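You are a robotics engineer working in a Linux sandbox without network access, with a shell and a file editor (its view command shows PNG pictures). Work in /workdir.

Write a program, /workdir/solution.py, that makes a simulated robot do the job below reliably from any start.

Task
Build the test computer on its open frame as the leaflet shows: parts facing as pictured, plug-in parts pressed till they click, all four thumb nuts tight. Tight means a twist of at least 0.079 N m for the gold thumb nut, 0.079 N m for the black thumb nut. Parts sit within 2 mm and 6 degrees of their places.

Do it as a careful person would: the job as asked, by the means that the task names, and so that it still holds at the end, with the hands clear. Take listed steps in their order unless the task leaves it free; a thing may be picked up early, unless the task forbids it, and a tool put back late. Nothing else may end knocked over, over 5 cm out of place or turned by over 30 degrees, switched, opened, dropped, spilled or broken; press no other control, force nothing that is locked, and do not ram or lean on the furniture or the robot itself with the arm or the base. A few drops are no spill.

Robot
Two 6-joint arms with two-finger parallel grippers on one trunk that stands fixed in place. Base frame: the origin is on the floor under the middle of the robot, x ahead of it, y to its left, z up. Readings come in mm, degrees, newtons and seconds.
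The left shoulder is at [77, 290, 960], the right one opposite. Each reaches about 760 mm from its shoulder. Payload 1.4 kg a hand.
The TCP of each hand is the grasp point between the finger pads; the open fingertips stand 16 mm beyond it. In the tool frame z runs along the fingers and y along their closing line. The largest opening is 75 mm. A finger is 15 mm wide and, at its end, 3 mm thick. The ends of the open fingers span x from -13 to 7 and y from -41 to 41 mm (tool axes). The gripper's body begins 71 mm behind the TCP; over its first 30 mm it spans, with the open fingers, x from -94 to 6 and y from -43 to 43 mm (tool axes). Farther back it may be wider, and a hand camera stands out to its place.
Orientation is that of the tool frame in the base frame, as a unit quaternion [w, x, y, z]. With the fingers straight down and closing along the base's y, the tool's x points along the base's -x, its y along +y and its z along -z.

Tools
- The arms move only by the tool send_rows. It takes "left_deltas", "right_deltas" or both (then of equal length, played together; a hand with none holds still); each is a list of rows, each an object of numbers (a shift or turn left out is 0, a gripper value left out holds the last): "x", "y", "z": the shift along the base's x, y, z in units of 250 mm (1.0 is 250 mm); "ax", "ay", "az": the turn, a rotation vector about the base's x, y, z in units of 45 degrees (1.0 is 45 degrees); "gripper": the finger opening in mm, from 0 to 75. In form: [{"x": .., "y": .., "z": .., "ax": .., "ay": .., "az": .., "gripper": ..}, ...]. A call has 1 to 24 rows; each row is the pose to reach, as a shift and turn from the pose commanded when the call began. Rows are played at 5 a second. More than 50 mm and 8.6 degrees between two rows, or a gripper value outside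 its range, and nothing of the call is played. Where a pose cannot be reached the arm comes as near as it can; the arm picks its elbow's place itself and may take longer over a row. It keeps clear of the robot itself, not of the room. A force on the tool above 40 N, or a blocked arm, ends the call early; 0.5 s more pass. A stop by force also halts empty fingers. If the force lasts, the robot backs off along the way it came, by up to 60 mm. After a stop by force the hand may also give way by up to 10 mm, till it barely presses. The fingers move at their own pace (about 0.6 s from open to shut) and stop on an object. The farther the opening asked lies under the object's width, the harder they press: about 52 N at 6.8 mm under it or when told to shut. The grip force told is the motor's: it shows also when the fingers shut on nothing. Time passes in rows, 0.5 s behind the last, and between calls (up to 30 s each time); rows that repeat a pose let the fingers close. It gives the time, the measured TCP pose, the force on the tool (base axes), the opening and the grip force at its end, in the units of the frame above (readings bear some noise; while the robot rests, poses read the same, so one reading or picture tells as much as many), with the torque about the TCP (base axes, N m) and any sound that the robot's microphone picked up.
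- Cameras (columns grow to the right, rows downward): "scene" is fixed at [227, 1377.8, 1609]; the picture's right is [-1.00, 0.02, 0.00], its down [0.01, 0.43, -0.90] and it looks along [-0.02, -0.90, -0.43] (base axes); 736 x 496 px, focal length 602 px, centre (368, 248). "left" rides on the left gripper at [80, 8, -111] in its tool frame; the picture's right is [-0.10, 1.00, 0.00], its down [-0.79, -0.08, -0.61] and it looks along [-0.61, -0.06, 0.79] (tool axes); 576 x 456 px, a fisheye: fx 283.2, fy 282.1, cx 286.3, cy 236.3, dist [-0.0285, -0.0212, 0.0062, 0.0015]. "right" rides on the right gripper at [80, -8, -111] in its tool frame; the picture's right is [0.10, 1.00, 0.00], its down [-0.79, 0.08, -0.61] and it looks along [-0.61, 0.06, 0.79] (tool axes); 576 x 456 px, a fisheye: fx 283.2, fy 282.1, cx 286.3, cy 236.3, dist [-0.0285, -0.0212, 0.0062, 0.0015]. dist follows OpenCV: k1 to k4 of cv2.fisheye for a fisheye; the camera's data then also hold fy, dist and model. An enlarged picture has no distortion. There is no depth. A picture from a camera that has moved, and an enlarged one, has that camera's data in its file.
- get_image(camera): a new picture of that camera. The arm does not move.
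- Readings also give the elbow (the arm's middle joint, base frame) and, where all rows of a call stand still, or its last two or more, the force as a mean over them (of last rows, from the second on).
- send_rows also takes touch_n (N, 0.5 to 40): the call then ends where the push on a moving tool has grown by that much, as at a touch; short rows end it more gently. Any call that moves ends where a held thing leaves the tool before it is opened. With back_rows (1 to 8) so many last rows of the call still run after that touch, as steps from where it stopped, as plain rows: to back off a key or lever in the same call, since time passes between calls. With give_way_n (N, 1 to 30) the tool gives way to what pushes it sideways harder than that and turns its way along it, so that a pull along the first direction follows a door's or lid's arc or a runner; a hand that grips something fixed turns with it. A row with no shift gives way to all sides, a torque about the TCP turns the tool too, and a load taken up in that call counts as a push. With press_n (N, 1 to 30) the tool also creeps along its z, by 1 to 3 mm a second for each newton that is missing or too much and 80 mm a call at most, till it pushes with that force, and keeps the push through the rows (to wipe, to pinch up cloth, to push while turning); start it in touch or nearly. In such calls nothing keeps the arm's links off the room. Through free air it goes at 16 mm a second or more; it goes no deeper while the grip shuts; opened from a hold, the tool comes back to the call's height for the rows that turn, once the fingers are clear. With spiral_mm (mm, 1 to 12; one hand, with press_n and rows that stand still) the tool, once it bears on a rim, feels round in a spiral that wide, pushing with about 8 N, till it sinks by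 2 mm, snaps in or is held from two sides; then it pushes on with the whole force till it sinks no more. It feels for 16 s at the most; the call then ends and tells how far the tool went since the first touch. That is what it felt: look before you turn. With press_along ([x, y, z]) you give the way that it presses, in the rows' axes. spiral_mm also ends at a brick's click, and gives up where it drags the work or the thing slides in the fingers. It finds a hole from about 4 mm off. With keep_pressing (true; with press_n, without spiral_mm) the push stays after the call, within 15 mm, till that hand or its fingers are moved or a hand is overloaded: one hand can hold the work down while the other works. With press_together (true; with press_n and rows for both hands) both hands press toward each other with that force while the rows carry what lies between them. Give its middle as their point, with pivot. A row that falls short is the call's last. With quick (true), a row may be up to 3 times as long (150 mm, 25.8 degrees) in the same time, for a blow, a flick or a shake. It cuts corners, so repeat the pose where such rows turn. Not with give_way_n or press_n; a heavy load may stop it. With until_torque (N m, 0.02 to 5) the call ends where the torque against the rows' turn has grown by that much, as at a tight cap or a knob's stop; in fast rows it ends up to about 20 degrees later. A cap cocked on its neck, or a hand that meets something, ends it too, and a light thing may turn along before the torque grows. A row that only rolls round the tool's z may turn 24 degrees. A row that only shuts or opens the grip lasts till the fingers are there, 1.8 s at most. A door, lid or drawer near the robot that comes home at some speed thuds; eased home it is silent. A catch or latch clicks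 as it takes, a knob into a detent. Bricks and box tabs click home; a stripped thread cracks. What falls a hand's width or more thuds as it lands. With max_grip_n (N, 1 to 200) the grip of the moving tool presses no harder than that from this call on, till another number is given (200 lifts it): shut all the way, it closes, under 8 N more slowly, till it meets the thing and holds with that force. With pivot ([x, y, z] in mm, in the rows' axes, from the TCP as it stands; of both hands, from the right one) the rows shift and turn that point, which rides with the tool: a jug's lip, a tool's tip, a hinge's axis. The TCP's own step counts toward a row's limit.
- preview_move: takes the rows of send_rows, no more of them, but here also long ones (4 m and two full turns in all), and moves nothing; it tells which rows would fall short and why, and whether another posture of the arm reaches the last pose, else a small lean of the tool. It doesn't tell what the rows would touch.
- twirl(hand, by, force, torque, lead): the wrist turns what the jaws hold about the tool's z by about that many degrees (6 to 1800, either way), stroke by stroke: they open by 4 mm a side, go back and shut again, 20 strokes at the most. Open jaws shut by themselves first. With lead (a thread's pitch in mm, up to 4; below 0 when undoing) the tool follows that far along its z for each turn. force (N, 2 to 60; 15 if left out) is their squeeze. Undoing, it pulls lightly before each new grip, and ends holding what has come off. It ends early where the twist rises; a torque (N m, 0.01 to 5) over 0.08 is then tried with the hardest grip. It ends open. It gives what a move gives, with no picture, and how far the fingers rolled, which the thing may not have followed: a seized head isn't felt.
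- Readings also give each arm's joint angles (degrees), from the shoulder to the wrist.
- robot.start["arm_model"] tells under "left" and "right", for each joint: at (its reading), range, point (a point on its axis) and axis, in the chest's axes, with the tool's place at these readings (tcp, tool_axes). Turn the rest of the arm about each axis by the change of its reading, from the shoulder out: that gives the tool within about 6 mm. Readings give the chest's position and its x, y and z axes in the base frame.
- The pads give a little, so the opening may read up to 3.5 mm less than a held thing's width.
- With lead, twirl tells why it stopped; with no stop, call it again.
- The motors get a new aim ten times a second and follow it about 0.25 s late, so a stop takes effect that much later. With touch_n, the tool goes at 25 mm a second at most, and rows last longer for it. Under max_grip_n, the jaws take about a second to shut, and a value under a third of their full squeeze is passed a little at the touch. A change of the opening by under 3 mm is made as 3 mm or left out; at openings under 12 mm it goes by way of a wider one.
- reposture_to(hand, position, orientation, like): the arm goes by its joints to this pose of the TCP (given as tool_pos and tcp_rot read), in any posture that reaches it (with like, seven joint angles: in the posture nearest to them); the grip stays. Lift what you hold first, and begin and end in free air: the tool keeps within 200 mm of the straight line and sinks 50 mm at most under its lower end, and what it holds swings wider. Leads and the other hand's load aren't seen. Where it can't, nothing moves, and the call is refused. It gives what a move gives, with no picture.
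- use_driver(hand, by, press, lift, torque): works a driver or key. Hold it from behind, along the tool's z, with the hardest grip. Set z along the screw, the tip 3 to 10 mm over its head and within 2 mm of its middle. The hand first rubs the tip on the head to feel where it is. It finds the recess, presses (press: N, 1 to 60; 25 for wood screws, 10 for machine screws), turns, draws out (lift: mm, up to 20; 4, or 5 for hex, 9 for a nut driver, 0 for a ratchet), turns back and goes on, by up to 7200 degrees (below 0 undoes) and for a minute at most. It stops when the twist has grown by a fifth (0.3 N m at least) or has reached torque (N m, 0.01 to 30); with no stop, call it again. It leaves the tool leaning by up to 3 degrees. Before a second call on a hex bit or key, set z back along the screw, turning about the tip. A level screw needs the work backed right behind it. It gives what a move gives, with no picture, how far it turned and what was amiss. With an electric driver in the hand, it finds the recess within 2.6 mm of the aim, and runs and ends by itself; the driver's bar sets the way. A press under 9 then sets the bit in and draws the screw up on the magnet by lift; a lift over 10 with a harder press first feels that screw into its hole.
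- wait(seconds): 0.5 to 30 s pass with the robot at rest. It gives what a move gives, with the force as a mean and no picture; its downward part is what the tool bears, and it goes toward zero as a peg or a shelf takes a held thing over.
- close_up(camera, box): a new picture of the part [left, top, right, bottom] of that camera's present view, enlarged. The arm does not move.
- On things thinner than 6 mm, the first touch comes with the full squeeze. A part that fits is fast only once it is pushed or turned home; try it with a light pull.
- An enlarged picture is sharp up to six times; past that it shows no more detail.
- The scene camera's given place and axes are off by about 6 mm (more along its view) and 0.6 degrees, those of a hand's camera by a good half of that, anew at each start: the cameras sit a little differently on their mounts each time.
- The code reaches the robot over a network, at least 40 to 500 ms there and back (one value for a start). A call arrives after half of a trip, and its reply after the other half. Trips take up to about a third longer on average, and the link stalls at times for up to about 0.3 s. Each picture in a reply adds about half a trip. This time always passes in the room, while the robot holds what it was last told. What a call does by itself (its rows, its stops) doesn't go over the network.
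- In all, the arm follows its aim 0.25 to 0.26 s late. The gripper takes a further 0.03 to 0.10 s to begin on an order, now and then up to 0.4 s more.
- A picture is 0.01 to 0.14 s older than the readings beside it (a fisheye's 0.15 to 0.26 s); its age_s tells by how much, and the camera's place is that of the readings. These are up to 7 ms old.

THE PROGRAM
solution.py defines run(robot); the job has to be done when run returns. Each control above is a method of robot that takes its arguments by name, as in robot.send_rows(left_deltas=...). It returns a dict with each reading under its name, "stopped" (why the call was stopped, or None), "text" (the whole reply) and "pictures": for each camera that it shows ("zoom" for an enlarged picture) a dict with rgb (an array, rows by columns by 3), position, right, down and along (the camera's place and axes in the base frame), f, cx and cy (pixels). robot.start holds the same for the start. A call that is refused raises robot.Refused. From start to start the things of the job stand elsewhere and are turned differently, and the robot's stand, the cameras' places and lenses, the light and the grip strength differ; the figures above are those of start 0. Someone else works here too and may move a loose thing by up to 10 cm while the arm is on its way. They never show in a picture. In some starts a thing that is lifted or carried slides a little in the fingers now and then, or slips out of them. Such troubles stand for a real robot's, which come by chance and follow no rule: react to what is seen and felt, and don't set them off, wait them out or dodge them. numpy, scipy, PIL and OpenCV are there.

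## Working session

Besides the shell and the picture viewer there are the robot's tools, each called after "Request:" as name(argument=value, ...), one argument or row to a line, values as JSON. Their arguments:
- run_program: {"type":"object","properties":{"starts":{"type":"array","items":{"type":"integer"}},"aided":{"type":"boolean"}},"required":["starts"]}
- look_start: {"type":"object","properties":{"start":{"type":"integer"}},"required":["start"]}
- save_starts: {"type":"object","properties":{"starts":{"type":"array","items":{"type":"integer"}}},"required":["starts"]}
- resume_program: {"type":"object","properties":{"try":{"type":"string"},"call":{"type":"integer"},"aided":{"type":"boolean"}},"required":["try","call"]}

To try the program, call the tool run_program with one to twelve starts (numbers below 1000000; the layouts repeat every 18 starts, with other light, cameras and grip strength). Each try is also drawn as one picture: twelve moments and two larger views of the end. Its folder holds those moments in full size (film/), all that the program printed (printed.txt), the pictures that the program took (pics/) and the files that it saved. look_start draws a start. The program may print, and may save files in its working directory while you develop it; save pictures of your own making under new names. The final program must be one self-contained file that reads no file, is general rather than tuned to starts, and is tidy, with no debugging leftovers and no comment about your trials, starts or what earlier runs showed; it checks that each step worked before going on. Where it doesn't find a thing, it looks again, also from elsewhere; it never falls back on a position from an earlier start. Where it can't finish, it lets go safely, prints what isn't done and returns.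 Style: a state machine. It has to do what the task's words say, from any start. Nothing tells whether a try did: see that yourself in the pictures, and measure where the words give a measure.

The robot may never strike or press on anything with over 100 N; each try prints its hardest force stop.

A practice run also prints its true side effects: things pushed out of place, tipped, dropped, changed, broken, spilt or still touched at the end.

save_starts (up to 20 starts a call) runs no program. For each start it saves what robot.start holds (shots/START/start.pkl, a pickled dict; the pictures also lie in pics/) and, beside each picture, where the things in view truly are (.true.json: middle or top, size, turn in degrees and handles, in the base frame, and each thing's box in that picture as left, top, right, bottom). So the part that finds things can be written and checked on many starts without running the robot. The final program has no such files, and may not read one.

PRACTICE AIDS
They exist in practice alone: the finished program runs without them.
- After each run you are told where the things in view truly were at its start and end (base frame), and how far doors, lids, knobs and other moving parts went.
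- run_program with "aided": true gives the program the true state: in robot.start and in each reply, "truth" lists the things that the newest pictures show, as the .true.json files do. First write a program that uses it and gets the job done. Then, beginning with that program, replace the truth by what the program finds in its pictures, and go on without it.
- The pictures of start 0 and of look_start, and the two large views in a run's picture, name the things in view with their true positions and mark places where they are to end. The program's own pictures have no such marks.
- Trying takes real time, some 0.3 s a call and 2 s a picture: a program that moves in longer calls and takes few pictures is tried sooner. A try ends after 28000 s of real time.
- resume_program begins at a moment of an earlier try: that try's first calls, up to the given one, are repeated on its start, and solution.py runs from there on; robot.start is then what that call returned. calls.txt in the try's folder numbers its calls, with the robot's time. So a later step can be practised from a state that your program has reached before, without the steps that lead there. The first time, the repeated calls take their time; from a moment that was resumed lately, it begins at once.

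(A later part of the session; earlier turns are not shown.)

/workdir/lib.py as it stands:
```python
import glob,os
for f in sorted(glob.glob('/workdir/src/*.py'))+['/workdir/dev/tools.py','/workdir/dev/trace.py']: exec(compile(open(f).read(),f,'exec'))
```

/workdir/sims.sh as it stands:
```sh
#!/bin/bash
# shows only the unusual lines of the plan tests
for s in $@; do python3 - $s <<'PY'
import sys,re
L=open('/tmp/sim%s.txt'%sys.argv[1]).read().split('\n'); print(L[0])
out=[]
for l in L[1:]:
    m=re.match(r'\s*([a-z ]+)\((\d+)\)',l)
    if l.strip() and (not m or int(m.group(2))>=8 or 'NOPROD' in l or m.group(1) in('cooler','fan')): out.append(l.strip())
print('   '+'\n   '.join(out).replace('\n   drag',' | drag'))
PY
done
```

```bash
cd /workdir && cat src/g_sight.py
```

```text
# --------------------------------------------------------------------- scene

def in_holder(name, height=5.0, axes=None):
    return pose(np.add(RACK_AT, (*HOLDERS[name][:2], height)), axes)


STORED = [("mainboard", pose((0, 0, 21.6)), (1.5, 1.5, 0.3, 0.3, 0.3, 1.0)),
          ("processor", pose((-150, 60, 16)), (4, 4, 0.3, 0.5, 0.5, 7)),
          ("contact frame", pose((-150, -35, 16)), (8, 5, 1.5, 1, 8, 3)),
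          ("memory", in_holder("near memory", 4, ry(3.4)), (0.5, 0.5, 0.5, 0.4, 3, 0.4)),
          ("memory", in_holder("far memory", 4, ry(-3.4)), (0.5, 0.5, 0.5, 0.4, 3, 0.4)),
          ("power module", in_holder("power", 4), (0.5, 0.5, 0.5, 2, 0.5, 0.7)),
          ("drive", in_holder("drive", 4), (0.5, 1.0, 0.5, 2, 0.5, 0.7)),
          ("card", in_holder("card", 4), (0.5, 1.0, 0.5, 3, 0.5, 0.5)),
          ("cooler", in_holder("cooler", 4), (1, 1, 0.5, 1, 1, 1)),
          ("fan", in_holder("fan", 44), (1, 1, 0.5, 1, 2, 1))]
LANDMARKS = (("mainboard",), ("memory", "power module", "drive", "card"))
LOOSE = ["frame", "heat sink", "gold nut", "gold nut", "button", "black nut", "black nut"]
STILL, STANDING = np.zeros((6, 6)), variances((0.1, 0.1, 0.02, 0.02, 0.02, 0.05))
SETTLED, NUDGED = variances((0.8, 0.8, 0.1, 0.2, 0.2, 1.5)), variances((6.0, 6.0, 0.2, 0.1, 0.1, 4.0))
SLIDING, SLIPPED = variances((0.15, 0.05, 0.15, 0.08, 0.3, 0.08)), variances((5.0, 0.7, 5.0, 2.0, 14.0, 2.0))
UNSURE, TOPPLED = variances((1.5, 0.1, 1.5, 0.3, 1.5, 0.3)), variances((3.0, 3.0, 3.0, 6.0, 6.0, 5.0))
LYING, TILTED = np.array([1.0, 1.0, 0.3, 0.5, 0.5, 1.0]), np.array([1.0, 1.0, 4.0, 8.0, 8.0, 1.0])


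def across_sight(view, point):
    return np.linalg.svd((point - view.eye[:3, 3])[None])[2][1:]


def along_to(origin, ray, height):
    """Where a ray comes to a height."""
    return origin + ray * (height - origin[2]) / ray[2]


def settled(kind, frame, floor):
    """The resting pose into which a thing falls from a pose close to it."""
    best = None
    for rest, k in itertools.product(kind.rests, range(kind.repeats)):
        rest = rest @ pose(axes=rz(360 * k / kind.repeats))
        swing = frame[:3, :3] @ rest[:3, :3].T
        if best is None or swing[2, 2] > best[0]:
            best = swing[2, 2], pose(axes=rz(heading(swing))) @ rest
    lowest = kind.shape.corners[apply(frame, kind.shape.corners)[:, 2].argmin()]
    return shifted(best[1], np.r_[(apply(frame, lowest) - apply(best[1], lowest))[:2], floor])


class Scene:
    """The bench and all that is on it, kept up to date from the hands' pictures."""

    def __init__(self, robot):
        self.belief = Belief()
        self.arms = [Arm(robot, side, self.belief) for side in ("left", "right")]
        common = np.zeros((6, len(self.belief.covariance)))
        for arm in self.arms:
            common[:, arm.calibration.slot][:, Calibration.STAND] = lever(pose((500, 0, BENCH_TOP)), arm.chain.base).T
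        self.belief.covariance += common.T @ variances((40, 40, 8, 0.7, 0.7, 2.5)) @ common
        self.kinds = catalogue()
        self.mat = mat_model()
        self.bench = Thing("bench", Kind(joined([(self.mat, pose()), *trays()]), MAT, 0.0), self.belief)
        stocks = [[(self.kinds[name].shape, stored) for name, stored, _ in STORED if name in names] for names in LANDMARKS]
        self.landmarks = [Thing("tray", Kind(joined([tray, *stock]), TRAY, 0.0), self.belief) for tray, stock in zip(trays(), stocks)]
        self.fingers = Thing("fingers", Kind(hand_shape(75.0), FINGER, 0.0), self.belief)
        self.things = [Thing(name, self.kinds[name], self.belief) for name in [entry[0] for entry in STORED] + LOOSE]
        self.computer = self.named("frame")[0]

    def named(self, name):
        return [thing for thing in self.things if thing.name == name]

    def placed(self):
        return [thing for thing in self.things if thing.local is not None]

    def homes(self, thing):
        return [self.bench.pose @ stored for name, stored, _ in STORED if name == thing.name]

    def grounded(self, thing):
        """A thing's pose, raised out of the mat or tray if it has been measured a little too low."""
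        floor = min(self.bare.heights(thing.middle), BENCH_TOP + 4.0)
        return raised(thing.pose, max(floor - apply(thing.pose, thing.shape.corners)[:, 2].min(), 0.0))

    def is_loose(self, thing):
        """Whether a thing is out of the places in the trays."""
        return not any(gap(home, thing.pose)[0] < 25 and lean(thing.pose) < 25 for home in self.homes(thing))

    def distrust(self, point):
        """Has the things near a mishap measured anew when they next come into view."""
        for thing in self.placed():
            if thing.hand is None and thing is not self.computer and norm((thing.middle - point)[:2]) < thing.shape.radius + 70:
                self.belief.loosen(thing, SETTLED)
                thing.seen = False

    def bare(self):
        shoulders = Shape([box((100, 166), (-495, 495), (840, 895), None)])
        return Relief([(self.bench.shape, self.bench.pose), (shoulders, pose())])

    def relief(self, *without, extra=()):
        things = [(thing.shape, thing.pose) for thing in self.placed() if thing.hand is None and thing not in without]
        return Relief([*things, *extra], self.bare)

    def scenery(self, *without):
        """Shapes and poses of all that a camera may see."""
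        hands = [(hand_shape(round(arm.opening, 1)), arm.tool) for arm in self.arms if self.fingers not in without]
        if any(thing in self.landmarks for thing in without):
            return [(self.mat, self.bench.pose), *hands]
        return [(thing.shape, thing.pose) for thing in [self.bench, *self.placed()]
                if thing.local is not None and thing not in without] + hands

    # ---- measuring

    def match(self, arm, view, thing, change=STILL):
        """Fits a thing to a picture, as widely as the doubt about it and a change since the last look ask."""
        view.eye = arm.eye
        middle, radius = thing.middle, min(thing.shape.radius, 150.0)
        own = thing.rows(middle)[:, thing.slot]
        rows = thing.rows(middle) - arm.calibration.eye_rows(arm.posture, middle)
        sight = middle - view.eye[:3, 3]
        noise = variances([0.08] * 3 + [math.degrees(0.08 / radius)] * 3) + own @ change @ own.T
        noise[:3, :3] += np.outer(sight, sight) * (0.14 / radius + 1.0 / radius ** 2) ** 2
        match = Match([view], thing.shape, thing.pose, self.belief.doubt(rows) + noise, self.scenery(thing)).solve()
        match.rows, match.change, match.colours = rows, change, match.colouring()
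        match.quality = math.sqrt(match.support * match.colours) * (match.count >= 8)
        match.good = match.quality >= np.interp(min(match.doubt, 0.6 * match.moved + 0.5), (1.0, 4.0), (0.3, 0.42)) and match.surprise < 7.0
        return match

    def adopt(self, thing, match):
        self.belief.loosen(thing, match.change)
        self.belief.learn(match.rows, match.prior, match.twist, match.covariance)

    def measure(self, arm, view, thing, change=STILL, upset=None, least=0.0):
        """Measures a thing that may have moved a little or, if that fits clearly better, a good deal."""
        match = self.match(arm, view, thing, change)
        if upset is not None and (match.quality < 0.62 or match.surprise > 4.0):
            wide = self.match(arm, view, thing, upset)
            match = wide if wide.good and (wide.quality > match.quality + 0.06 or not match.good) else match
        good = match.good and match.quality >= least
        trace("measure", thing.name + "*" * (match.change is upset), match, good, view, self)
        if good and not (thing.hand is arm and thing.seen and match.moved < 0.1):
            self.adopt(thing, match)
            view.eye, thing.seen = arm.eye, True
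        return good

    def exposure(self, view, thing, frame=None):
        """The share of a thing that is in a picture and not hidden."""
        points = apply(thing.pose if frame is None else frame, thing.shape.edges.mean(1)[::len(thing.shape.edges) // 60 + 1])
        reach = np.linalg.norm(points - view.eye[:3, 3], axis=1)
        depth = cast(self.scenery(thing), view.eye[:3, 3], unit(points - view.eye[:3, 3]))[0]
        return np.mean(view.shows(view.project(points)) & (depth > reach - 5))

    def zoom(self, arm, points, margin=10.0):
        """An enlarged picture of some points and their surroundings."""
        lens = arm.lens
        lens.eye = arm.eye
        pixels = lens.project(np.asarray(points))
        low, high = pixels.min(0), pixels.max(0)
        least = max(48.0 * (lens.rays((low + high) / 2) @ lens.eye[:3, 2]) ** 2, 16.0)
        half = min(max((high - low).max() / 2 + margin / lens.grain(np.mean(points, axis=0)), least), 200.0)
        middle = np.clip((low + high) / 2, half + 1, lens.size - half - 1)
        return self.picture(arm, [*(middle - half), *(middle + half)])

    def picture(self, arm, box=None):
        """A new picture, with its exposure and tint set by what is known to be in it."""
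        view = arm.picture(box)
        if arm.oriented:
            pixels = np.stack(np.meshgrid(*(np.linspace(4, size - 5, 24) for size in view.size)), -1).reshape(-1, 2)
            _, colour, normal, _ = cast(self.scenery(), view.eye[:3, 3], view.rays(pixels))
            expected, seen = shaded(colour, normal), sample(view.blurred(1.5), pixels)
            good = ~np.isnan(expected[:, 0]) & (likeness(seen, expected) > 0.25) & view.shows(pixels)
            if good.sum() > 40:
                view.rgb, view.blurs = view.rgb * np.float32(np.median((expected[good] + 5) / (seen[good] + 5), axis=0)), {}
        return view

    def look_at(self, arm, thing, change=STILL, upset=None, least=0.0):
        """Measures a thing in an enlarged picture."""
        doubt = self.belief.doubt(thing.rows(thing.middle) - arm.calibration.eye_rows(arm.posture, thing.middle)) + change
        margin = (8.0 if upset is None else 14.0) + min(1.5 * math.sqrt(np.trace(doubt[:3, :3])), 30.0)
        return self.measure(arm, self.zoom(arm, apply(thing.pose, thing.shape.corners), margin), thing, change, upset, least)

    # ---- getting to know the cameras and the bench

    def calibrate(self, arm):
        """Learns from the fingers how the camera sits, and from the mat how it tints."""
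        view = arm.picture()
        pixels = np.stack(np.meshgrid(*(np.arange(0, size, 4) for size in view.size)), -1).reshape(-1, 2)
        colours = sample(view.rgb, pixels[view.rays(pixels)[:, 2] < -0.5])
        mat = colours[likeness(colours, np.array(MAT, float)) > 0.5]
        if len(mat) > 200:
            arm.gain = arm.gain * MAT / np.median(mat, axis=0)
        self.fingers.shape = hand_shape(round(arm.opening, 1))
        self.fingers.put(pose(), STILL, arm)
        tips = [(x, y * (arm.opening / 2 + 10), z) for x, z in ((7, TIP), (-30, -20)) for y in (-1, 1)]
        return self.measure(arm, self.zoom(arm, apply(arm.tool, tips)), self.fingers)

    def orient(self, arm):
        """Finds the trays in an arm's first pictures, with the help of the parts stored on them."""
        view, board = arm.picture(), self.kinds["mainboard"]
        if self.bench.local is None:
            arm.oriented = any(self.try_bench(arm, view, pixel) for pixel in self.spots(view, board, board.marks[0], None))
            for thing, (_, stored, spread) in zip(self.things, STORED if arm.oriented else ()):
                thing.put(self.bench.pose @ stored, variances(spread))
            return
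        for tray in sorted(self.landmarks, key=lambda tray: view.grain(tray.middle)):
            view.eye = arm.eye
            if self.exposure(view, tray) > 0.75 and view.grain(tray.middle) < 1.7:
                arm.oriented |= self.look_at(arm, tray, least=0.55)

    def try_bench(self, arm, view, pixel):
        """Takes a green patch for the mainboard on its tray, and sees whether that fits."""
        stored, before = STORED[0][1], self.belief.covariance.copy()
        point = view.on_level(pixel, BENCH_TOP + stored[2, 3])
        for thing in (self.bench, *self.landmarks):
            thing.put(pose(point - stored[:3, 3]), STILL)
        self.belief.tie(across_sight(view, point) @ arm.calibration.eye_rows(arm.posture, point)[:3], np.eye(2) * 20.0 ** 2)
        if not self.look_at(arm, self.landmarks[0], least=0.58):
            self.bench.local, self.belief.covariance = None, before
            return False
        offset = arm.calibration.values[:3] * (1, 1, 0)
        for thing in (self.bench, *self.landmarks):
            thing.local = shifted(thing.local, -offset)
        for each in self.arms:
            each.calibration.values[:3] -= offset
        return True

    # ---- finding things

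    def ground(self, view):
        """For a grid of pixels: the colours expected, and where nothing new can be made out."""
        grid = np.stack(np.meshgrid(*(np.arange(0, size, 2) for size in view.size)), -1)
        x, y, _ = np.moveaxis(apply(inverse(self.bench.pose), view.on_level(grid, BENCH_TOP + 20)), -1, 0)
        inside = (x > BENCH_X[0] - 60) & (x < 330) & (y > BENCH_Y[0] - 50) & (y < BENCH_Y[1] + 30) & view.shows(grid)
        expected = np.full((*inside.shape, 3), np.nan)
        _, colour, normal, _ = cast(self.scenery(), view.eye[:3, 3], view.rays(grid[inside]))
        expected[inside] = shaded(colour, normal)
        return expected

    def spots(self, view, kind, mark, expected):
        """Pixels where a patch of a telling colour shows that nothing known accounts for, the likeliest first."""
        seen = view.blurred(0.7)[::2, ::2]
        like = likeness(seen, mark.colour)
        if expected is not None and kind.shape.radius < 20:
            like = np.maximum(like, likeness(seen, 0.75 * mark.colour + 0.25 * expected))
        mask = like > 0.4
        if expected is not None:
            known = np.isnan(expected[..., 0]) | (likeness(np.nan_to_num(expected), mark.colour) > 0.4)
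            mask &= (like > likeness(seen, expected)) & ~known
        size = 1 + 2 * (kind.shape.radius > 40)
        mask = cv2.morphologyEx(mask.astype(np.uint8), cv2.MORPH_OPEN, np.ones((2, 2) if size == 1 else (size, size)))
        mask = cv2.morphologyEx(mask, cv2.MORPH_CLOSE, np.ones((size, size)))
        _, _, stats, centres = cv2.connectedComponentsWithStats(mask)
        found = []
        for cells, pixel in zip(stats[1:, cv2.CC_STAT_AREA], 2 * centres[1:]):
            area = cells * (2 * view.grain(view.on_level(pixel, BENCH_TOP + 10))) ** 2
            if 0.1 * mark.patch < area < min(6 * kind.shape.radius ** 2, 12 * mark.patch) and view.rays(pixel)[2] < -0.25:
                found.append((abs(math.log(area / mark.patch)), pixel))
        return [pixel for _, pixel in sorted(found, key=lambda entry: entry[0])]

    def clues(self, view, thing, expected):
        """Marks and pixels worth a closer look. A thing that was lost may show any of its colours, not far from where it was."""
        kind = thing.kind
        if thing.last is None:
            return [(kind.marks[0], pixel) for pixel in self.spots(view, kind, kind.marks[0], expected)[:4]]
        found = [(gap(pose(view.on_level(pixel, BENCH_TOP + 10)), thing.last)[0] + 25 * rank, mark, pixel)
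                 for mark in kind.marks for rank, pixel in enumerate(self.spots(view, kind, mark, expected))]
        return [(mark, pixel) for far, mark, pixel in sorted(found, key=lambda entry: entry[0])[:5] if far < 400 or kind.shape.radius < 20]

    def support(self, point):
        """Height of what lies under a point."""
        fixed = [(thing.shape, thing.pose) for thing in (self.bench, self.computer) if thing.local is not None]
        offsets = np.array([(0, 0, 0), (4, 0, 0), (-4, 0, 0), (0, 4, 0), (0, -4, 0)])
        drops = [cast(fixed, np.r_[point[:2], BENCH_TOP + 300] + offset, -UP[None])[0][0] for offset in offsets]
        return BENCH_TOP + 300 - min(np.median(drops), 300.0)

    def resting(self, kind, mark, origin, ray):
        """Poses on level ground that put a coloured patch on a ray, each with the rank of the side that it rests on."""
        for rank, rest in enumerate(kind.rests):
            height = apply(rest, mark.at)[2]
            floor = self.support(along_to(origin, ray, BENCH_TOP + height))
            for yaw in range(0, 360 // kind.repeats if abs(rest[2, 2]) > 0.99 else 360, 30):
                frame = pose(axes=rz(yaw)) @ rest
                yield shifted(frame, along_to(origin, ray, floor + height) - apply(frame, mark.at)), rank

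    def guesses(self, view, thing, mark, ray):
        """Rated poses on level ground that put a coloured patch near a ray: the best ones, and the best on each side."""
        kind, others, random, rated = thing.kind, self.scenery(thing), np.random.default_rng(0), []
        for frame, rank in self.resting(kind, mark, view.eye[:3, 3], ray):
            jitter = random.normal(size=(48, 6)) * (*[0.1 * kind.shape.radius + 0.5] * 2, 0, 0, 0, 8)
            frames = twisted(frame, apply(frame, kind.shape.middle), jitter * (np.arange(48) > 0)[:, None])
            scores = Pattern(view, kind.shape, frame, others).rate(frames)
            rated.append((scores.max(), frames[scores.argmax()], rank))
        rated.sort(key=lambda entry: -entry[0] * (1.0 if entry[2] == 0 else 0.96))
        ranks = [rank for *_, rank in rated]
        rated = [entry[:2] for k, entry in enumerate(rated) if k < 3 or ranks[:k].count(ranks[k]) < 1 + (len(kind.rests) < 4)]
        return sorted(rated, key=lambda entry: -entry[0])[:8]

    def evidence(self, view, thing, point):
        return Evidence(view, thing.shape, self.scenery(thing), point)

    def tumbled(self, view, thing, mark, ray):
        """Rated poses of a fallen thing near a ray, which may lean on whatever is there."""
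        kind, origin, ground, random = thing.kind, view.eye[:3, 3], self.relief(thing), np.random.default_rng(0)
        point = origin + ray * min(cast(self.scenery(thing), origin, ray[None])[0][0] - 8.0, 900.0)
        evidence, radius = self.evidence(view, thing, point), kind.shape.radius
        probes = kind.shape.middle + radius * np.array([UP, -UP] + [(1, 0, 0)] * (kind.repeats == 1))

        def bettered(frames, count, spread, keep):
            jitter = random.normal(size=(count, len(frames), 6)) * spread * np.repeat((0.12 * radius, 9.0), 3)
            jitter[0], jitter[:count // 3, :, 3:5] = 0.0, 0.0
            tries = twisted(frames, placed(frames, kind.shape.middle[None])[:, 0], jitter)
            tries = ground.lowered(kind, tries.reshape(-1, 4, 4), ray)
            gains = evidence.rate(tries)[0]
            best = gains.reshape(count, -1).argmax(0) * len(frames) + np.arange(len(frames))
            best = best[spaced(placed(tries[best], probes).reshape(len(best), -1), np.argsort(-gains[best]), 0.6 * radius, keep)]
            return tries[best], gains[best]

        axes = [rz(yaw) @ rest[:3, :3] for rest in kind.rests for yaw in range(0, 360, 15)] * 3
        axes = np.concatenate([axes, Rotation.random(1200, random_state=0).as_matrix()])
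        frames = np.array([pose(point - each @ mark.at, each) for each in axes])
        for stage in ((3, 1.2, 50), (30, 1.0, 24), (40, 0.7, 12), (50, 0.4, 12)):
            frames, gains = bettered(frames, *stage)
        flips = [turned_about(pose(), kind.shape.middle, flip) for flip in Rotation.create_group("O").as_matrix()]
        frames = np.concatenate([frames, frames[0] @ np.array(flips)])
        for stage in ((24, 0.4, 10), (50, 0.2, 4)):
            frames, gains = bettered(frames, *stage)
        return [(gain, frame) for gain, frame in zip(gains, frames) if gain >= gains[0] - 0.3 * abs(gains[0])]

    def try_pose(self, arm, view, thing, frame, spread):
        """Fits a thing from a guess that was read off this picture. Gives the fit and the belief that goes with it."""
        before = self.belief.covariance.copy()
        thing.put(frame, variances(spread * (80, 80, 1, 1, 1, 10)))
        rows = thing.rows(thing.middle) - arm.calibration.eye_rows(arm.posture, thing.middle)
        self.belief.tie(across_sight(view, thing.middle) @ rows[:3], np.eye(2) * (0.06 * thing.shape.radius + 0.6) ** 2)
        match = self.match(arm, view, thing)
        match.belief, self.belief.covariance, thing.local = self.belief.covariance, before, None
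        return match

    def identify(self, arm, view, thing, mark, pixel):
        """Looks whether a coloured patch is the thing, and how it lies. One that was lost may lean on something."""
        ray, fallen = view.rays(pixel), thing.last is not None and thing is not self.computer
        guess, least = (self.tumbled, (0.15, 0.25)) if fallen else (self.guesses, (0.25, 0.35))
        guesses = guess(view, thing, mark, ray)
        trace("guess", thing.name, guesses[0][0], apply(guesses[0][1], thing.shape.middle))
        if guesses[0][0] < least[0]:
            return False
        if thing.shape.radius < 90 * view.grain(guesses[0][1][:3, 3]):
            view = self.zoom(arm, apply(guesses[0][1], thing.shape.corners), 0.5 * thing.shape.radius)
            guesses = guess(view, thing, mark, ray)
            trace("guess", thing.name, guesses[0][0], apply(guesses[0][1], thing.shape.middle))
            if guesses[0][0] < least[1]:
                return False
        if fallen and guesses[0][0] > 0.7:
            guesses += self.guesses(view, thing, mark, ray)
        return self.recognise(arm, view, thing, [frame for _, frame in guesses], 30 < thing.shape.radius < 120)

    def recognise(self, arm, view, thing, frames, tilted, rival=0.0):
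        """Takes the thing to be where it best fits a picture from some guesses, if it fits well."""
        spreads = [TILTED if tilted or gap(frame, settled(thing.kind, frame, 0.0))[1] > 3 else LYING for frame in frames]
        matches = [self.try_pose(arm, view, thing, frame, spread) for frame, spread in zip(frames, spreads)]
        best = max(matches, key=lambda match: match.quality + np.interp(lean(match.frame), (20, 40, 140, 160), (0.03, 0, 0, -0.05)))
        least = 0.56 if thing.shape.radius < 20 else 0.52
        if thing.last is not None:
            gain, area = np.ravel(self.evidence(view, thing, apply(best.frame, thing.shape.middle)).rate(best.frame[None]))
            least += np.interp(gain / (area + 0.05), (0.0, 0.2, 0.5, 1.2), (0.2, 0.06, 0.0, -0.05))
            trace("   cand", [(round(m.quality, 2), round(lean(m.frame))) for m in matches], gain / (area + 0.05), area, least)
        good = best.quality >= max(least, rival) and self.exposure(view, thing, best.frame) > 0.65
        trace("identify", thing.name, best, good, view, self)
        if good:
            self.belief.covariance, thing.local, thing.hand, thing.seen = best.belief, best.guess, None, True
            self.adopt(thing, best)
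        return good

    def reconsider(self, arm, thing):
        """Takes a small thing to lie on another side if that fits a picture clearly better. Gives whether it does."""
        view, mark, frame = self.zoom(arm, apply(thing.pose, thing.shape.corners)), thing.kind.marks[0], thing.local
        quality = self.match(arm, view, thing).quality
        guesses = self.guesses(view, thing, mark, unit(apply(frame, mark.at) - view.eye[:3, 3])) if quality < 0.62 else []
        frames = [guess for _, guess in guesses if guess[:3, 2] @ frame[:3, 2] < 0.8]
        if frames and self.recognise(arm, view, thing, frames, False, quality + 0.07):
            return True
        thing.local = frame
        return False

    def look_back(self, arm, thing):
        """Looks closely for a lost thing: as it last stood, back in its holder, and anywhere near."""
        view = self.zoom(arm, [(*thing.last[:2, 3], BENCH_TOP + 15)], thing.shape.radius + 50.0)
        frames = [home for home in self.homes(thing) if all(gap(home, other.pose)[0] > 10 for other in self.placed())]
        points = apply(thing.last, thing.kind.skin)
        fall = max((points[:, 2] - self.relief().heights(points)).min(), 0.0)
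        frames = [frame for frame in frames + [raised(thing.last, -fall)] * int(fall < 25) if self.exposure(view, thing, frame) > 0.65]
        if not (frames and self.recognise(arm, view, thing, frames, True)):
            self.find_missing(arm, view)

    def plainly_shown(self, view, thing):
        return view.grain(thing.middle) < 0.25 + 0.1 * min(thing.shape.radius, 14.0) and self.exposure(view, thing) > 0.7

    def looks_right(self, view, thing):
        """Whether the colours in a wide picture are much as the thing should make them."""
        jitter = np.random.default_rng(0).normal(size=(60, 6)) * (2.5, 2.5, 0.5, 0, 0, 1)
        pattern = Pattern(view, thing.shape, thing.pose, self.scenery(thing))
        return pattern.rate(twisted(thing.pose, thing.middle, jitter)).max() > 0.42

    def scan(self, arm):
        """Takes a wide picture, checks what is known against it and looks in it for what is missing."""
        view = self.picture(arm)
        for thing in sorted(self.things, key=lambda thing: -thing.shape.radius):
            if thing.local is not None and thing.hand is None and self.plainly_shown(view, thing):
                if not (thing.seen and self.looks_right(view, thing)):
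                    if not self.look_at(arm, thing, SETTLED if thing.seen else STILL, NUDGED if thing.seen else None, 0.38):
                        thing.forget()
                    view.eye = arm.eye
        self.find_missing(arm, view)

    def find_missing(self, arm, view):
        expected = None
        for thing in sorted(self.things, key=lambda thing: -thing.shape.radius):
            if thing.local is None:
                expected = self.ground(view) if expected is None else expected
                if any(self.identify(arm, view, thing, *clue) for clue in self.clues(view, thing, expected)):
                    expected, view.eye = None, arm.eye
```

```bash
cd /workdir && cat dev/ck.py && cat dev/harness.py && cat dev/trace.py | head -60; ls runs/054_start19 | head -5; ls runs/054_start19/pics | sed -n '180,200p'; tail -3 /tmp/simall.log; ps aux | grep sim.py | head -2
```

```text
# offline checkpoint loading: exec(open('dev/ck.py').read()); job=ck('037',171)
import glob,sys,pickle
exec(''.join(open(f).read() for f in sorted(glob.glob('/workdir/src/*.py'))))
exec(open('/workdir/dev/trace.py').read()); exec(open('/workdir/dev/harness.py').read()); TR['dir']='/tmp'
class _R: start={}; Refused=type('Refused',(Exception,),{})
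def ck(run,call): return restore(_R(),run,call)[1]
exec(open('/workdir/dev/tools.py').read())
import json
def loadpic(run,name):
    d=json.load(open('/workdir/runs/%s/pics/%s.json'%(run,name))); d['rgb']=np.array(Image.open('/workdir/runs/%s/pics/%s.png'%(run,name)).convert('RGB')); return d
def pics(run): return sorted((os.path.basename(f)[:-5] for f in glob.glob('/workdir/runs/%s/pics/*.json'%run) if 'true' not in f),key=lambda n:int(n.split('_')[0]))
import io, sys, types
class Proxy:
    def __init__(s,robot,n=0): s.t=0; s.text=robot.start.get('text',''); s._r=robot; s.n=n; s.start=robot.start; s.Refused=robot.Refused
    def __getattr__(s,name):
        if name.startswith('_'): raise AttributeError(name)
        f=getattr(s._r,name)
        def g(**k):
            s.n+=1; r=f(**k); s.t=r.get('t',s.t); s.text=r.get('text','')
            h=[l for l in r.get('text','').splitlines() if l.startswith('heard')]
            if h or r.get('stopped') or 'out of reach' in r.get('text',''): print('   #%d %s %s %s'%(s.n,name,h,r.get('stopped')),[l for l in r['text'].splitlines() if 'reach' in l or 'body' in l])
            return r
        return g
G=globals()
class Pk(pickle.Pickler):
    def persistent_id(s,o):
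        if isinstance(o,Proxy): return 'robot'
        if isinstance(o,type) and G.get(o.__name__) is o and o.__module__==G['__name__']: return 'class:'+o.__name__
        if 'Kind' in G and isinstance(o,Kind) and getattr(o,'key',None): return 'kind:'+o.key
        if isinstance(o,np.ndarray) and o.size>200000: return 'none'
        if isinstance(o,Relief): return 'none'
class Up(pickle.Unpickler):
    def persistent_load(s,p):
        if p=='robot': return s.robot
        if p=='none': return None
        if p.startswith('kind:'): return s.kinds[p[5:]]
        return G[p[6:]]
def save(robot,obj,tag=''):
    for n,k in obj.scene.kinds.items(): k.key=n
    with open('ck%04d.pkl'%robot.n,'wb') as f: Pk(f).dump((obj,TR['n']))
    open('ck%04d.txt'%robot.n,'w').write(robot.text)
    print('== checkpoint',robot.n,tag)
def restore(robot,run,call):
    robot=Proxy(robot,call)
    u=Up(open(glob.glob('/workdir/runs/%s*/ck%04d.pkl'%(run,call))[0],'rb')); u.robot=robot; u.kinds=catalogue()
    obj,TR['n']=u.load()
    obj.scene.__dict__.pop('bare',None); obj.scene.bench.shape=joined([(obj.scene.mat,pose()),*trays()])
    for t in obj.scene.things:
        if getattr(t,'last',None) is not None and t.last.ndim==1: t.last=pose(t.last)
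    for o,d in [(obj,dict(failed=None,start_afresh=False,hand=None,lookouts=20,coaxings=0,set_aside=[]))]+[(t,dict(last=None)) for t in obj.scene.things]+EXTRA(obj):
        for k,v in d.items(): o.__dict__.setdefault(k,v)
    for t in obj.scene.things:
        if t is not obj.scene.computer: t.shape=t.kind.shape
    return robot,obj
import glob
def where(scene):
    for t in scene.things: print('  %-14s'%t.name,None if t.local is None else ((t.middle-scene.bench.pose[:3,3]).round(1).tolist(),round(heading(t.pose)),round(lean(t.pose))),t.seen)
def rel(K,thing,local):
    d=inverse(K.scene.computer.pose@local)@thing.pose; return 'rel %s %s'%(d[:3,3].round(2),turn_of(d).round(1))
def snap(K,A,points,margin=20):
    v=K.scene.zoom(A,points,margin); TR['n']+=1; cv2.imwrite('m%03d.jpg'%TR['n'],np.clip(v.rgb,0,255).astype(np.uint8)[::-1,::-1,::-1]); print('snap',TR['n'])

def drive(robot,job,until=None,stop_on_trouble=True,skip=(),patience=99,cap=4200):
    """runs the state machine with checkpoints"""
    t0=time.time()
    while job.state is not None:
        st=job.state
        if st=='choose' and job.troubles>=patience and job.steps:
            s=job.steps.pop(0); print('!!!! GIVING UP',s.name); job.troubles,job.searches,job.coaxings,job.shunned,job.start_afresh=0,0,0,[],True
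            if s.name=='cooler': job.steps.pop(0)
        while job.state=='choose' and job.steps and job.steps[0].name in skip: job.steps.pop(0)
        if st not in('choose',): save(robot,job,'%s %s t=%.0f real=%.0f'%(st,job.thing and job.thing.name,robot.t,time.time()-t0))
        if until and until(job): return
        if time.time()-t0>cap: print('!!!! TIME CAP'); return
        if st=='recover' and stop_on_trouble: return
        job.advance()
    print('END calls',robot.n,'t',robot.t,'real %.0f'%(time.time()-t0))
def fresh(job,keep=False):
    """new step definitions for a restored job"""
    new=seats(job.scene.computer); n=len(job.steps); 
    new=new[len(new)-n:]
    if n and job.goal is job.steps[0]:
        new[0].local=job.goal.local; new[0].__dict__.update({k:v for k,v in job.goal.__dict__.items() if k in('fast','snug')}); job.goal=new[0]
    job.steps=new

def EXTRA(job): return [(a,dict(watching=False,clicked=False)) for a in job.arms]+[(s,dict(hardest=0.,turned=0.)) for s in job.steps]
def which(robot,options):
    """the (run, call) among some that this resumed start is"""
    best=None
    for run,call in options:
        lines=open(glob.glob('/workdir/runs/%s*/calls.txt'%run)[0]).read().splitlines()
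        t=[float(l.split()[1]) for l in lines if l.split()[0]==str(call)]
        f=glob.glob('/workdir/runs/%s*/ck%04d.txt'%(run,call))
        if 't' in robot.start and t: d=abs(robot.start['t']-t[0])
        elif f:
            import difflib; d=1-difflib.SequenceMatcher(None,open(f[0]).read(),robot.start.get('text','')).ratio()
        else: d=50
        if best is None or d<best[0]: best=d,run,call
    print('resuming',best); return best[1:]
import pickle, time, os
np.set_printoptions(linewidth=200,suppress=True,precision=2)
TR={'n':0,'save':True,'dir':'.','quiet':False}
def overlay(view,things,others=(),most=1500):
    im=np.ascontiguousarray(np.clip(view.rgb,0,255).astype(np.uint8))
    for k,(sh,T) in enumerate(things):
        o=Outline(view,sh,T,others,most)
        for p,w in zip(view.project(apply(T,o.points)),o.weight):
            cv2.circle(im,(int(round(p[0]*8)),int(round(p[1]*8))),6,(255,0,255) if w==1 else (255,255,0) if w>.5 else (0,255,255),-1,cv2.LINE_AA,3)
    return im
def trace(what,*a):
    if what in('measure','identify'):
        name,m,good,view,scene=a; TR['n']+=1
        if not TR['quiet']: print('%03d %s %-13s %s q%.2f s%.2f c%.2f n%d su%.1f tw%s @%s'%(TR['n'],what[:4],name,'ok ' if good else 'BAD',m.quality,m.support,m.colours,m.count,m.surprise,m.twist.round(1),m.frame[:3,3].round(1)))
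        if TR['save']:
            im=overlay(view,[(m.shape,m.frame)],m.others)[::-1,::-1].copy()
            cv2.putText(im,'%d %s %.2f'%(TR['n'],name,m.quality),(4,18),0,.6,(0,255,0) if good else (255,0,0),2)
            cv2.imwrite(os.path.join(TR['dir'],'m%03d.jpg'%TR['n']),im[...,::-1],[cv2.IMWRITE_JPEG_QUALITY,88])
    elif not TR['quiet']: print(what,*[np.round(x,2) if isinstance(x,(np.ndarray,float)) else x for x in a])
calls.txt
ck0000.pkl
ck0000.txt
ck0058.pkl
ck0058.txt
217_zoom.png
220_zoom.json
220_zoom.png
226_zoom.json
226_zoom.png
228_zoom.json
228_zoom.png
265_zoom.json
265_zoom.png
269_zoom.json
269_zoom.png
270_zoom.json
270_zoom.png
274_zoom.json
274_zoom.png
282_zoom.json
282_zoom.png
284_zoom.json
284_zoom.png
320_zoom.json
320_zoom.png
agent    18042  0.0  0.0   4320  2696 ?        S    01:18   0:00 grep sim.py
```

```bash
cd /workdir && ./sims.sh 0 2 3 4 5 6 7 8 9 10 11 12 13 14 15 16 17 | cut -c1-260
```

```text
L0 101s frame@[433. 154.]
   button(9): pick w16 r0/70 down@470,-150 l90 r0/77 draw65
   contact frame(8): pick w18 l20/120 SEAT l0/100 gap7
   black nut(10): pick w14 l30/44 SEAT l30/108 gap7 stroke240 tilt0
   power module(10): pick w8 r30/134 SEAT r30/65 gap7 19N prod l0/78o17=38N
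   cooler(36): pick w37 r62/70 [choose 9s] over r76/142 -> w36 l74/92 [choose 8s] SEAT l-30/58 gap7 29N prod l0/75o0=39N tip@-131,-654 h90 flip-90 r20/85 [choose 12s]
   fan(24): pick w25 r45/151 [choose 13s] over r46/103 -> w25 l-34/102 SEAT l-15/72 gap7 34N prod l0/85o0=43N
   button(21): pick w16 l45/60 down@460,360 l21 l-24/82
   drive(9): pick w7 r15/75 SEAT r15/46 gap7 23N prod l10/61o0=28N
   card(26): pick w17 r60/137 over r36/104 -> w17 l-45/100 SEAT l-15/57 gap7 35N prod l0/93o50=40N
L2 54s frame@[482.  -2.]
   processor(11): pick w40 l15/96 SEAT l15/44 gap5
   contact frame(9): pick w18 l15/96 SEAT l15/60 gap7 | drag black nut [-50.  37.] o0 l55/30
   black nut(18): pick w14 l45/52 SEAT l45/85 gap7 stroke230 tilt10
   cooler(28): pick w37 r28/93 over r-56/112 -> w36 l64/132 SEAT l-30/81 gap7 15N prod l20/45o0=22N
   fan(12): pick w25 r15/52 SEAT r15/47 gap7 27N prod l20/56o28=24N
   button(12): pick w16 l30/97 SEAT l30/64 gap7 19N prod r0/77o0=42N
   card(14): pick w17 r30/90 SEAT r30/56 gap7 15N prod l0/47o50=31N
L3 65s frame@[481. 148.]
   contact frame(10): pick w18 l22/113 SEAT l0/80 gap7
   power module(13): pick w8 r30/121 SEAT r30/48 gap7 18N prod l0/62o17=32N
   memory(11): pick w7 l30/58 SEAT l30/107 gap3 27N prod l0/87o46=49N
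   cooler(19): pick w37 r2/58 over r68/138 -> w36 l66/108 SEAT l0/69 gap7 30N prod l10/57o30=33N | drag fan [   3. -117.] o54 r0/101 | drag fan [ 40. -15.] o54 r0/104 tip@-167,-654 h90 flip-90 r20/80
   fan(28): pick w25 r45/150 over r46/104 -> w25 l-34/102 SEAT l-15/61 gap7 32N prod l10/73o28=36N | drag button [-43.  -5.] o0 l45/51
   button(20): pick w16 l45/58 down@450,420 l21 l-24/73
   drive(12): pick w7 r30/80 SEAT r30/60 gap7 17N prod l20/66o0=20N
   card(44): pick w17 r30/76 over r-41/80 -> w17 l80/138 over l-52/95 -> w17 r71/148 over r-58/100 -> w17 l51/86 SEAT l0/61 gap7 37N prod l0/73o50=32N
L4 78s frame@[433.  48.]
   gold nut(9): pick w14 l30/48 SEAT l30/81 gap7 stroke240 tilt0
   heat sink(12): pick w20 r30/71 SEAT r30/63 gap7 18N prod l0/89o0=41N
   cooler(24): pick w37 r-66/101 over r70/122 -> w36 l-65/91 SEAT l15/72 gap7 31N prod l10/59o30=33N | drag fan [12. 28.] o54 r0/116 tip@-167,-654 h90 flip-90 r20/97 [choose 10s]
   fan(23): pick w25 r0/114 down@450,-420 l0 r0/96
   fan(9): pick w25 r15/94 SEAT r15/53 gap7 26N prod l10/72o28=36N | drag button [-38. -32.] o0 l30/53
   button(37): pick w16 r30/56 down@320,-100 l90 r30/132
   button(21): pick w16 l30/100 down@420,350 l21 l-39/86
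   card(16): pick w17 r30/122 SEAT r30/46 gap7 16N prod l0/81o50=39N
L5 95s frame@[484. 101.]
   power module(10): pick w8 r30/123 SEAT r30/69 gap7 18N prod l10/63o0=26N
   memory(10): pick w7 r30/96 SEAT r30/52 gap7 18N prod l0/72o46=41N
   memory(10): pick w7 r15/91 SEAT r15/49 gap3 21N prod l0/80o46=44N
   shove cooler at [23.  2. 28.] by [-20. -35.] turn -2 r45/49 c31
   shove cooler at [ 13. -49.  85.] by [46. 17.] turn -25 r45/75 c27
   cooler(45): pick w37 r61/50 over r76/142 -> w36 l-59/90 down@695,114 l40 l57/92
   cooler(7): pick w36 l40/49 SEAT l0/63 gap7 28N prod l0/59o0=28N [choose 9s]
   fan(20): pick w25 r45/59 SEAT r45/65 gap7 14N prod l10/63o28=34N
   button(22): pick w16 r45/111 down@440,-360 l21 r-24/103
   drive(10): pick w7 r15/56 SEAT r15/45 gap7 22N prod r30/61o0=18N
   card(48): pick w17 r60/128 SEAT r60/37 gap7 12N prod l0/68o50=33N
L6 95s frame@[454.  63.]
   gold nut(8): pick w14 l30/60 SEAT l30/133 gap7 stroke240 tilt0
   gold nut(18): pick w14 r45/51 SEAT r45/125 gap7 stroke240 tilt0
   heat sink(17): pick w20 r15/145 down@320,0 l21 r-6/95
   cooler(23): pick w70 r24/58 over r62/126 -> w36 l56/68 SEAT l-15/83 gap7 19N prod l10/52o30=32N | drag fan [-79.  12.] o54 r0/59 tip@-59,-654 h90 flip-90 r20/59 [choose 9s]
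   fan(27): pick w25 r0/89 [choose 10s] down@450,-420 l0 r0/93
   fan(11): pick w25 r30/98 SEAT r30/62 gap7 19N prod l10/67o28=35N
   button(19): pick w16 r-30/58 down@420,-420 l21 r39/112
   card(25): pick w17 r45/138 SEAT r45/46 gap7 14N prod l0/74o50=35N
L7 127s frame@[482. 197.]
   power module(23): pick w8 r45/133 SEAT r45/47 gap7 15N prod l0/72o17=34N
   cooler(19): pick w70 r35/81 over r40/102 -> w36 l-51/70 SEAT l0/73 gap7 29N prod l10/63o30=34N | drag fan [-29.   4.] o54 r0/73 tip@-119,-654 h90 flip-90 r20/64 [choose 11s]
   fan(23): pick w25 r60/145 [choose 9s] over r59/141 -> w25 l-37/103 SEAT l-15/71 gap7 33N prod l0/76o0=37N
   button(29): pick w16 r-15/72 down@440,-260 l21 r54/131
   button(12): pick w16 r30/120 SEAT r30/66 gap7 20N prod l0/87o0=39N [choose 14s]
   drive(21): pick w7 r30/78 [choose 14s] SEAT r30/36 gap7 16N prod l10/57o0=25N
   card(44): pick w17 r30/71 over r-41/80 -> w17 l80/138 over l-52/95 -> w17 r71/148 over r-58/100 -> w17 l51/86 SEAT l0/62 gap7 38N prod l0/74o50=33N
L8 87s frame@[488.  12.]
   drag gold nut [-73.   3.] o0 l55/44
   gold nut(20): pick w14 l45/63 SEAT l45/68 gap7 stroke240 tilt0
   processor(11): pick w40 l15/96 SEAT l15/46 gap5
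   contact frame(9): pick w54 l15/94 SEAT l15/46 gap5
   heat sink(11): pick w20 r30/128 SEAT r30/57 gap7 18N prod l0/60o0=32N
   black nut(22): pick w14 r15/63 down@440,-140 l21 r-11/105
   black nut(8): pick w14 l30/61 SEAT l30/83 gap7 stroke230 tilt10 | drag black nut [-40.  19.] o0 l64/31 | drag black nut [-20.  10.] o0 l45/57
   black nut(18): pick w14 l45/53 SEAT l45/74 gap7 stroke160 tilt20
   cooler(27): pick w37 r28/99 over r-56/112 -> w36 l64/132 SEAT l-30/80 gap7 15N prod l20/50o0=21N [choose 10s]
   fan(12): pick w25 r30/54 SEAT r30/60 gap7 20N prod l20/53o0=26N
   button(11): pick w16 l15/100 SEAT l15/40 gap7 23N prod r0/73o0=40N
   card(16): pick w17 r30/90 SEAT r30/46 gap7 15N prod l0/48o50=31N
L9 123s frame@[501.  75.]
   button(8): pick w16 l0/67 down@490,409 l90 l0/76 draw65 draw65 draw35
   mainboard(8): pick w27 l15/54 SEAT l15/70 gap7
   gold nut(11): pick w14 l30/115 SEAT l30/56 gap7 stroke130 tilt40
   processor(8): pick w40 l15/96 SEAT l15/62 gap5
   heat sink(11): pick w20 l30/120 SEAT l30/69 gap3 17N prod l10/51o0=19N
   black nut(8): pick w14 l30/88 SEAT l30/66 gap7 stroke130 tilt30
   power module(17): pick w8 r15/104 down@439,-70 l0 r15/84
   memory(23): pick w7 r45/90 SEAT r45/57 gap3 13N prod l0/61o46=26N
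   memory(26): pick w7 r45/93 SEAT r45/48 gap3 12N prod l0/63o46=26N
   cooler(37): pick w37 l60/35 over l-80/134 -> w36 r-69/156 SEAT r30/53 gap7 16N prod l-10/53o30=23N
   shove fan at [  5.  50. -16.] by [ 32. -20.] turn 0 r-45/66 c-26 | drag fan [ 10. -30.] o20 r45/53
   shove fan at [  6.   6. -58.] by [  0. -20.] turn 0 r45/40 c-15 | drag fan [ -5. -35.] o20 r45/52 | drag fan [-30. -30.] o20 r45/65 | drag fan [-45. -15.] o0 r-30/51 | drag fan [-125.    0.] o0 r-30/60 | drag fan [-90.   5.] o54 r15/64 tip@-159,-654 h90 fli
   fan(34): pick w25 r45/148 over r46/104 -> w25 l56/105 SEAT l45/107 gap7 13N prod l10/52o0=26N
   button(21): pick w16 l-15/65 down@450,320 l21 l54/149
   drive(22): pick w7 r60/126 [choose 8s] over r36/102 -> w7 l-45/98 SEAT l-15/58 gap7 34N prod l0/65o24=40N
   card(75): pick w17 r30/63 over r-41/76 -> w50 l28/67 over l64/88 -> w17 r75/135 SEAT r60/34 gap7 13N prod l20/46o0=15N
L10 83s frame@[431. 156.]
   black nut(11): pick w14 r30/116 SEAT r30/49 gap7 stroke240 tilt0
   power module(16): pick w8 r15/129 SEAT r15/33 gap7 23N prod l0/80o17=38N
   cooler(21): pick w37 r17/49 [choose 8s] over r80/141 -> w36 l66/108 SEAT l0/90 gap7 32N prod l0/76o0=39N
   fan(11): pick w25 l30/61 SEAT l30/101 gap7 30N prod l0/87o0=44N
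   button(20): pick w16 l-30/116 down@430,390 l21 l39/120
   drive(8): pick w7 r15/93 SEAT r15/47 gap7 23N prod l10/64o0=28N
   card(26): pick w17 r60/149 over r36/104 -> w17 l-45/100 SEAT l-15/57 gap7 35N prod l0/93o50=39N
L11 37s frame@[451.   9.]
   processor(8): pick w40 l15/125 SEAT l15/64 gap5
   heat sink(13): pick w20 r30/41 SEAT r30/67 gap7 19N prod l0/66o0=38N
   cooler(25): pick w70 r29/90 over r62/125 -> w36 l56/68 SEAT l-15/79 gap7 18N prod l20/52o0=27N
   fan(8): pick w25 r15/95 SEAT r15/59 gap7 27N prod l10/53o28=32N
   button(20): pick w16 r-30/139 down@410,-140 l21 r39/115
   card(14): pick w17 r30/120 SEAT r30/56 gap7 16N prod l0/65o50=34N
L12 89s frame@[438.  93.]
   drag button [-55.  -4.] o0 r15/48
   button(10): pick w16 l30/49 down@477,487 l90 l30/109 draw50 draw50
   memory(8): pick w7 r15/107 SEAT r15/70 gap3 21N prod l0/93o46=51N [choose 10s]
   cooler(33): pick w37 r64/57 over r-68/84 -> w36 l67/121 SEAT l-15/86 gap7 26N prod l10/67o30=34N
   fan(12): pick w25 r30/77 SEAT r30/59 gap7 18N prod l10/79o28=38N
   button(20): pick w16 l45/125 down@460,270 l21 l-24/94
   card(42): pick w17 r60/139 SEAT r60/47 gap7 13N prod l0/84o50=37N
L13 85s frame@[429. 105.]
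   cooler(25): pick w37 r71/57 over r-58/94 -> w36 l77/129 SEAT l0/70 gap7 37N prod l10/73o30=36N | drag fan [ 2. 21.] o54 r0/95 | drag fan [-2.  7.] o54 r0/95 tip@-111,-654 h90 flip-90 r20/71
   fan(26): pick w25 r0/82 down@500,-370 l0 r0/80
   fan(12): pick w25 r30/79 SEAT r30/61 gap7 17N prod l0/77o0=42N
   button(20): pick w16 r-15/103 down@390,-40 l21 r54/142
   card(25): pick w17 r60/139 over r36/104 -> w17 l-45/100 SEAT l-15/58 gap7 36N prod l0/91o50=41N
L14 94s frame@[439. 184.]
   contact frame(8): pick w18 l22/116 SEAT l0/100 gap7
   power module(13): pick w8 r30/129 SEAT r30/49 gap7 18N prod l0/82o17=38N
   cooler(33): pick w70 l47/44 down@630,255 l40 l63/97
   cooler(9): pick w36 l48/52 SEAT l30/96 gap7 27N prod l0/77o0=39N [choose 11s]
   fan(21): pick w25 r45/65 [choose 9s] SEAT r45/53 gap7 13N prod l0/88o0=44N
   drive(12): pick w7 r30/91 SEAT r30/59 gap7 17N prod l10/67o0=28N
   card(27): pick w17 r60/133 over r36/104 -> w17 l-45/100 SEAT l-15/55 gap7 35N prod l0/93o50=39N
L15 75s frame@[438.  37.]
   drag black nut [-120.    6.] o0 r30/73
   cooler(22): pick w3 r45/96 SEAT r45/79 gap3 18N prod l10/52o30=32N | drag fan [-36. -70.] o20 r45/42 | drag fan [-30. -60.] o20 r45/41 | drag fan [-20. -70.] o20 r45/44 | drag fan [-30. -30.] o0 r30/53 | drag fan [-40. -10.] o0 r30/58 | drag fan [-125.    0
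   fan(23): pick w25 r0/80 down@430,-420 l0 r0/102
   fan(8): pick w25 r15/100 SEAT r15/56 gap7 26N prod l10/67o28=35N | drag button [-10.  38.] o0 r30/56 | drag button [-5. 40.] o0 r30/60 | drag button [-40.  10.] o0 r30/54 | drag button [-85.   0.] o0 r30/62
   button(35): pick w16 r0/48 down@407,-422 l90 r0/103
   button(19): pick w16 r-30/120 down@400,-430 l21 r39/120
   card(22): pick w17 r45/125 SEAT r45/59 gap7 14N prod l0/74o50=35N
L16 155s frame@[486.  98.]
   button(8): pick w16 l0/93 down@500,490 l90 l0/59 draw50 draw65 draw65
   mainboard(8): pick w27 l-15/52 SEAT l-15/63 gap5
   gold nut(17): pick w14 l30/110 SEAT l30/53 gap7 stroke110 tilt40
   black nut(17): pick w14 r45/127 SEAT r45/60 gap7 stroke240 tilt0
   power module(44): pick w8 r15/104 down@450,-370 l0 r15/97
   power module(30): pick w8 r45/100 SEAT r45/40 gap7 14N prod l0/68o17=33N
   memory(30): pick w7 r-15/58 SEAT r-15/27 gap5 15N prod l20/50o0=24N
   memory(36): pick w7 r15/74 over r35/98 -> w7 l-20/62 SEAT l-30/69 gap3 15N prod l-10/49o0=21N [choose 9s]
   cooler(26): pick w3 r45/71 over r33/122 -> w36 l25/87 SEAT l-15/88 gap7 19N prod l10/57o30=33N
   fan(41): pick w25 r0/49 [choose 9s] down@480,-370 l0 r0/67 [choose 12s]
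   fan(24): pick w25 r45/115 over r42/115 -> w25 l-45/112 SEAT l-30/80 gap7 18N prod l10/51o0=27N
   button(22): pick w16 l-30/86 down@510,390 l21 l39/117
   drive(25): pick w7 r60/123 [choose 8s] over r36/106 -> w7 l45/93 SEAT l15/104 gap7 26N prod l0/84o24=40N
   card(24): pick w17 r60/128 over r36/103 -> w17 l45/95 SEAT l15/63 gap7 24N prod r10/47o0=25N
L17 68s frame@[433.  56.]
   drag fan [14. 36.] o54 r0/94 | drag fan [ 5. 95.] o54 l0/89 | drag fan [22. 33.] o54 l0/103 tip@-167,-104 h90 flip0 l-20/73 draw35 draw65 draw50 | drag black nut [-33.  26.] o0 l64/55
   black nut(19): pick w14 r45/53 SEAT r45/99 gap7 stroke230 tilt10
   cooler(33): pick w37 r77/96 over r-53/81 -> w36 l67/114 SEAT l-15/95 gap7 18N prod l10/61o30=33N
   fan(6): pick w25 l0/95 SEAT l0/65 gap7 38N prod l10/73o28=36N
   button(20): pick w16 l-30/90 down@470,-90 l21 l39/68
   card(16): pick w17 r30/108 SEAT r30/47 gap7 15N prod l0/84o50=40N
```

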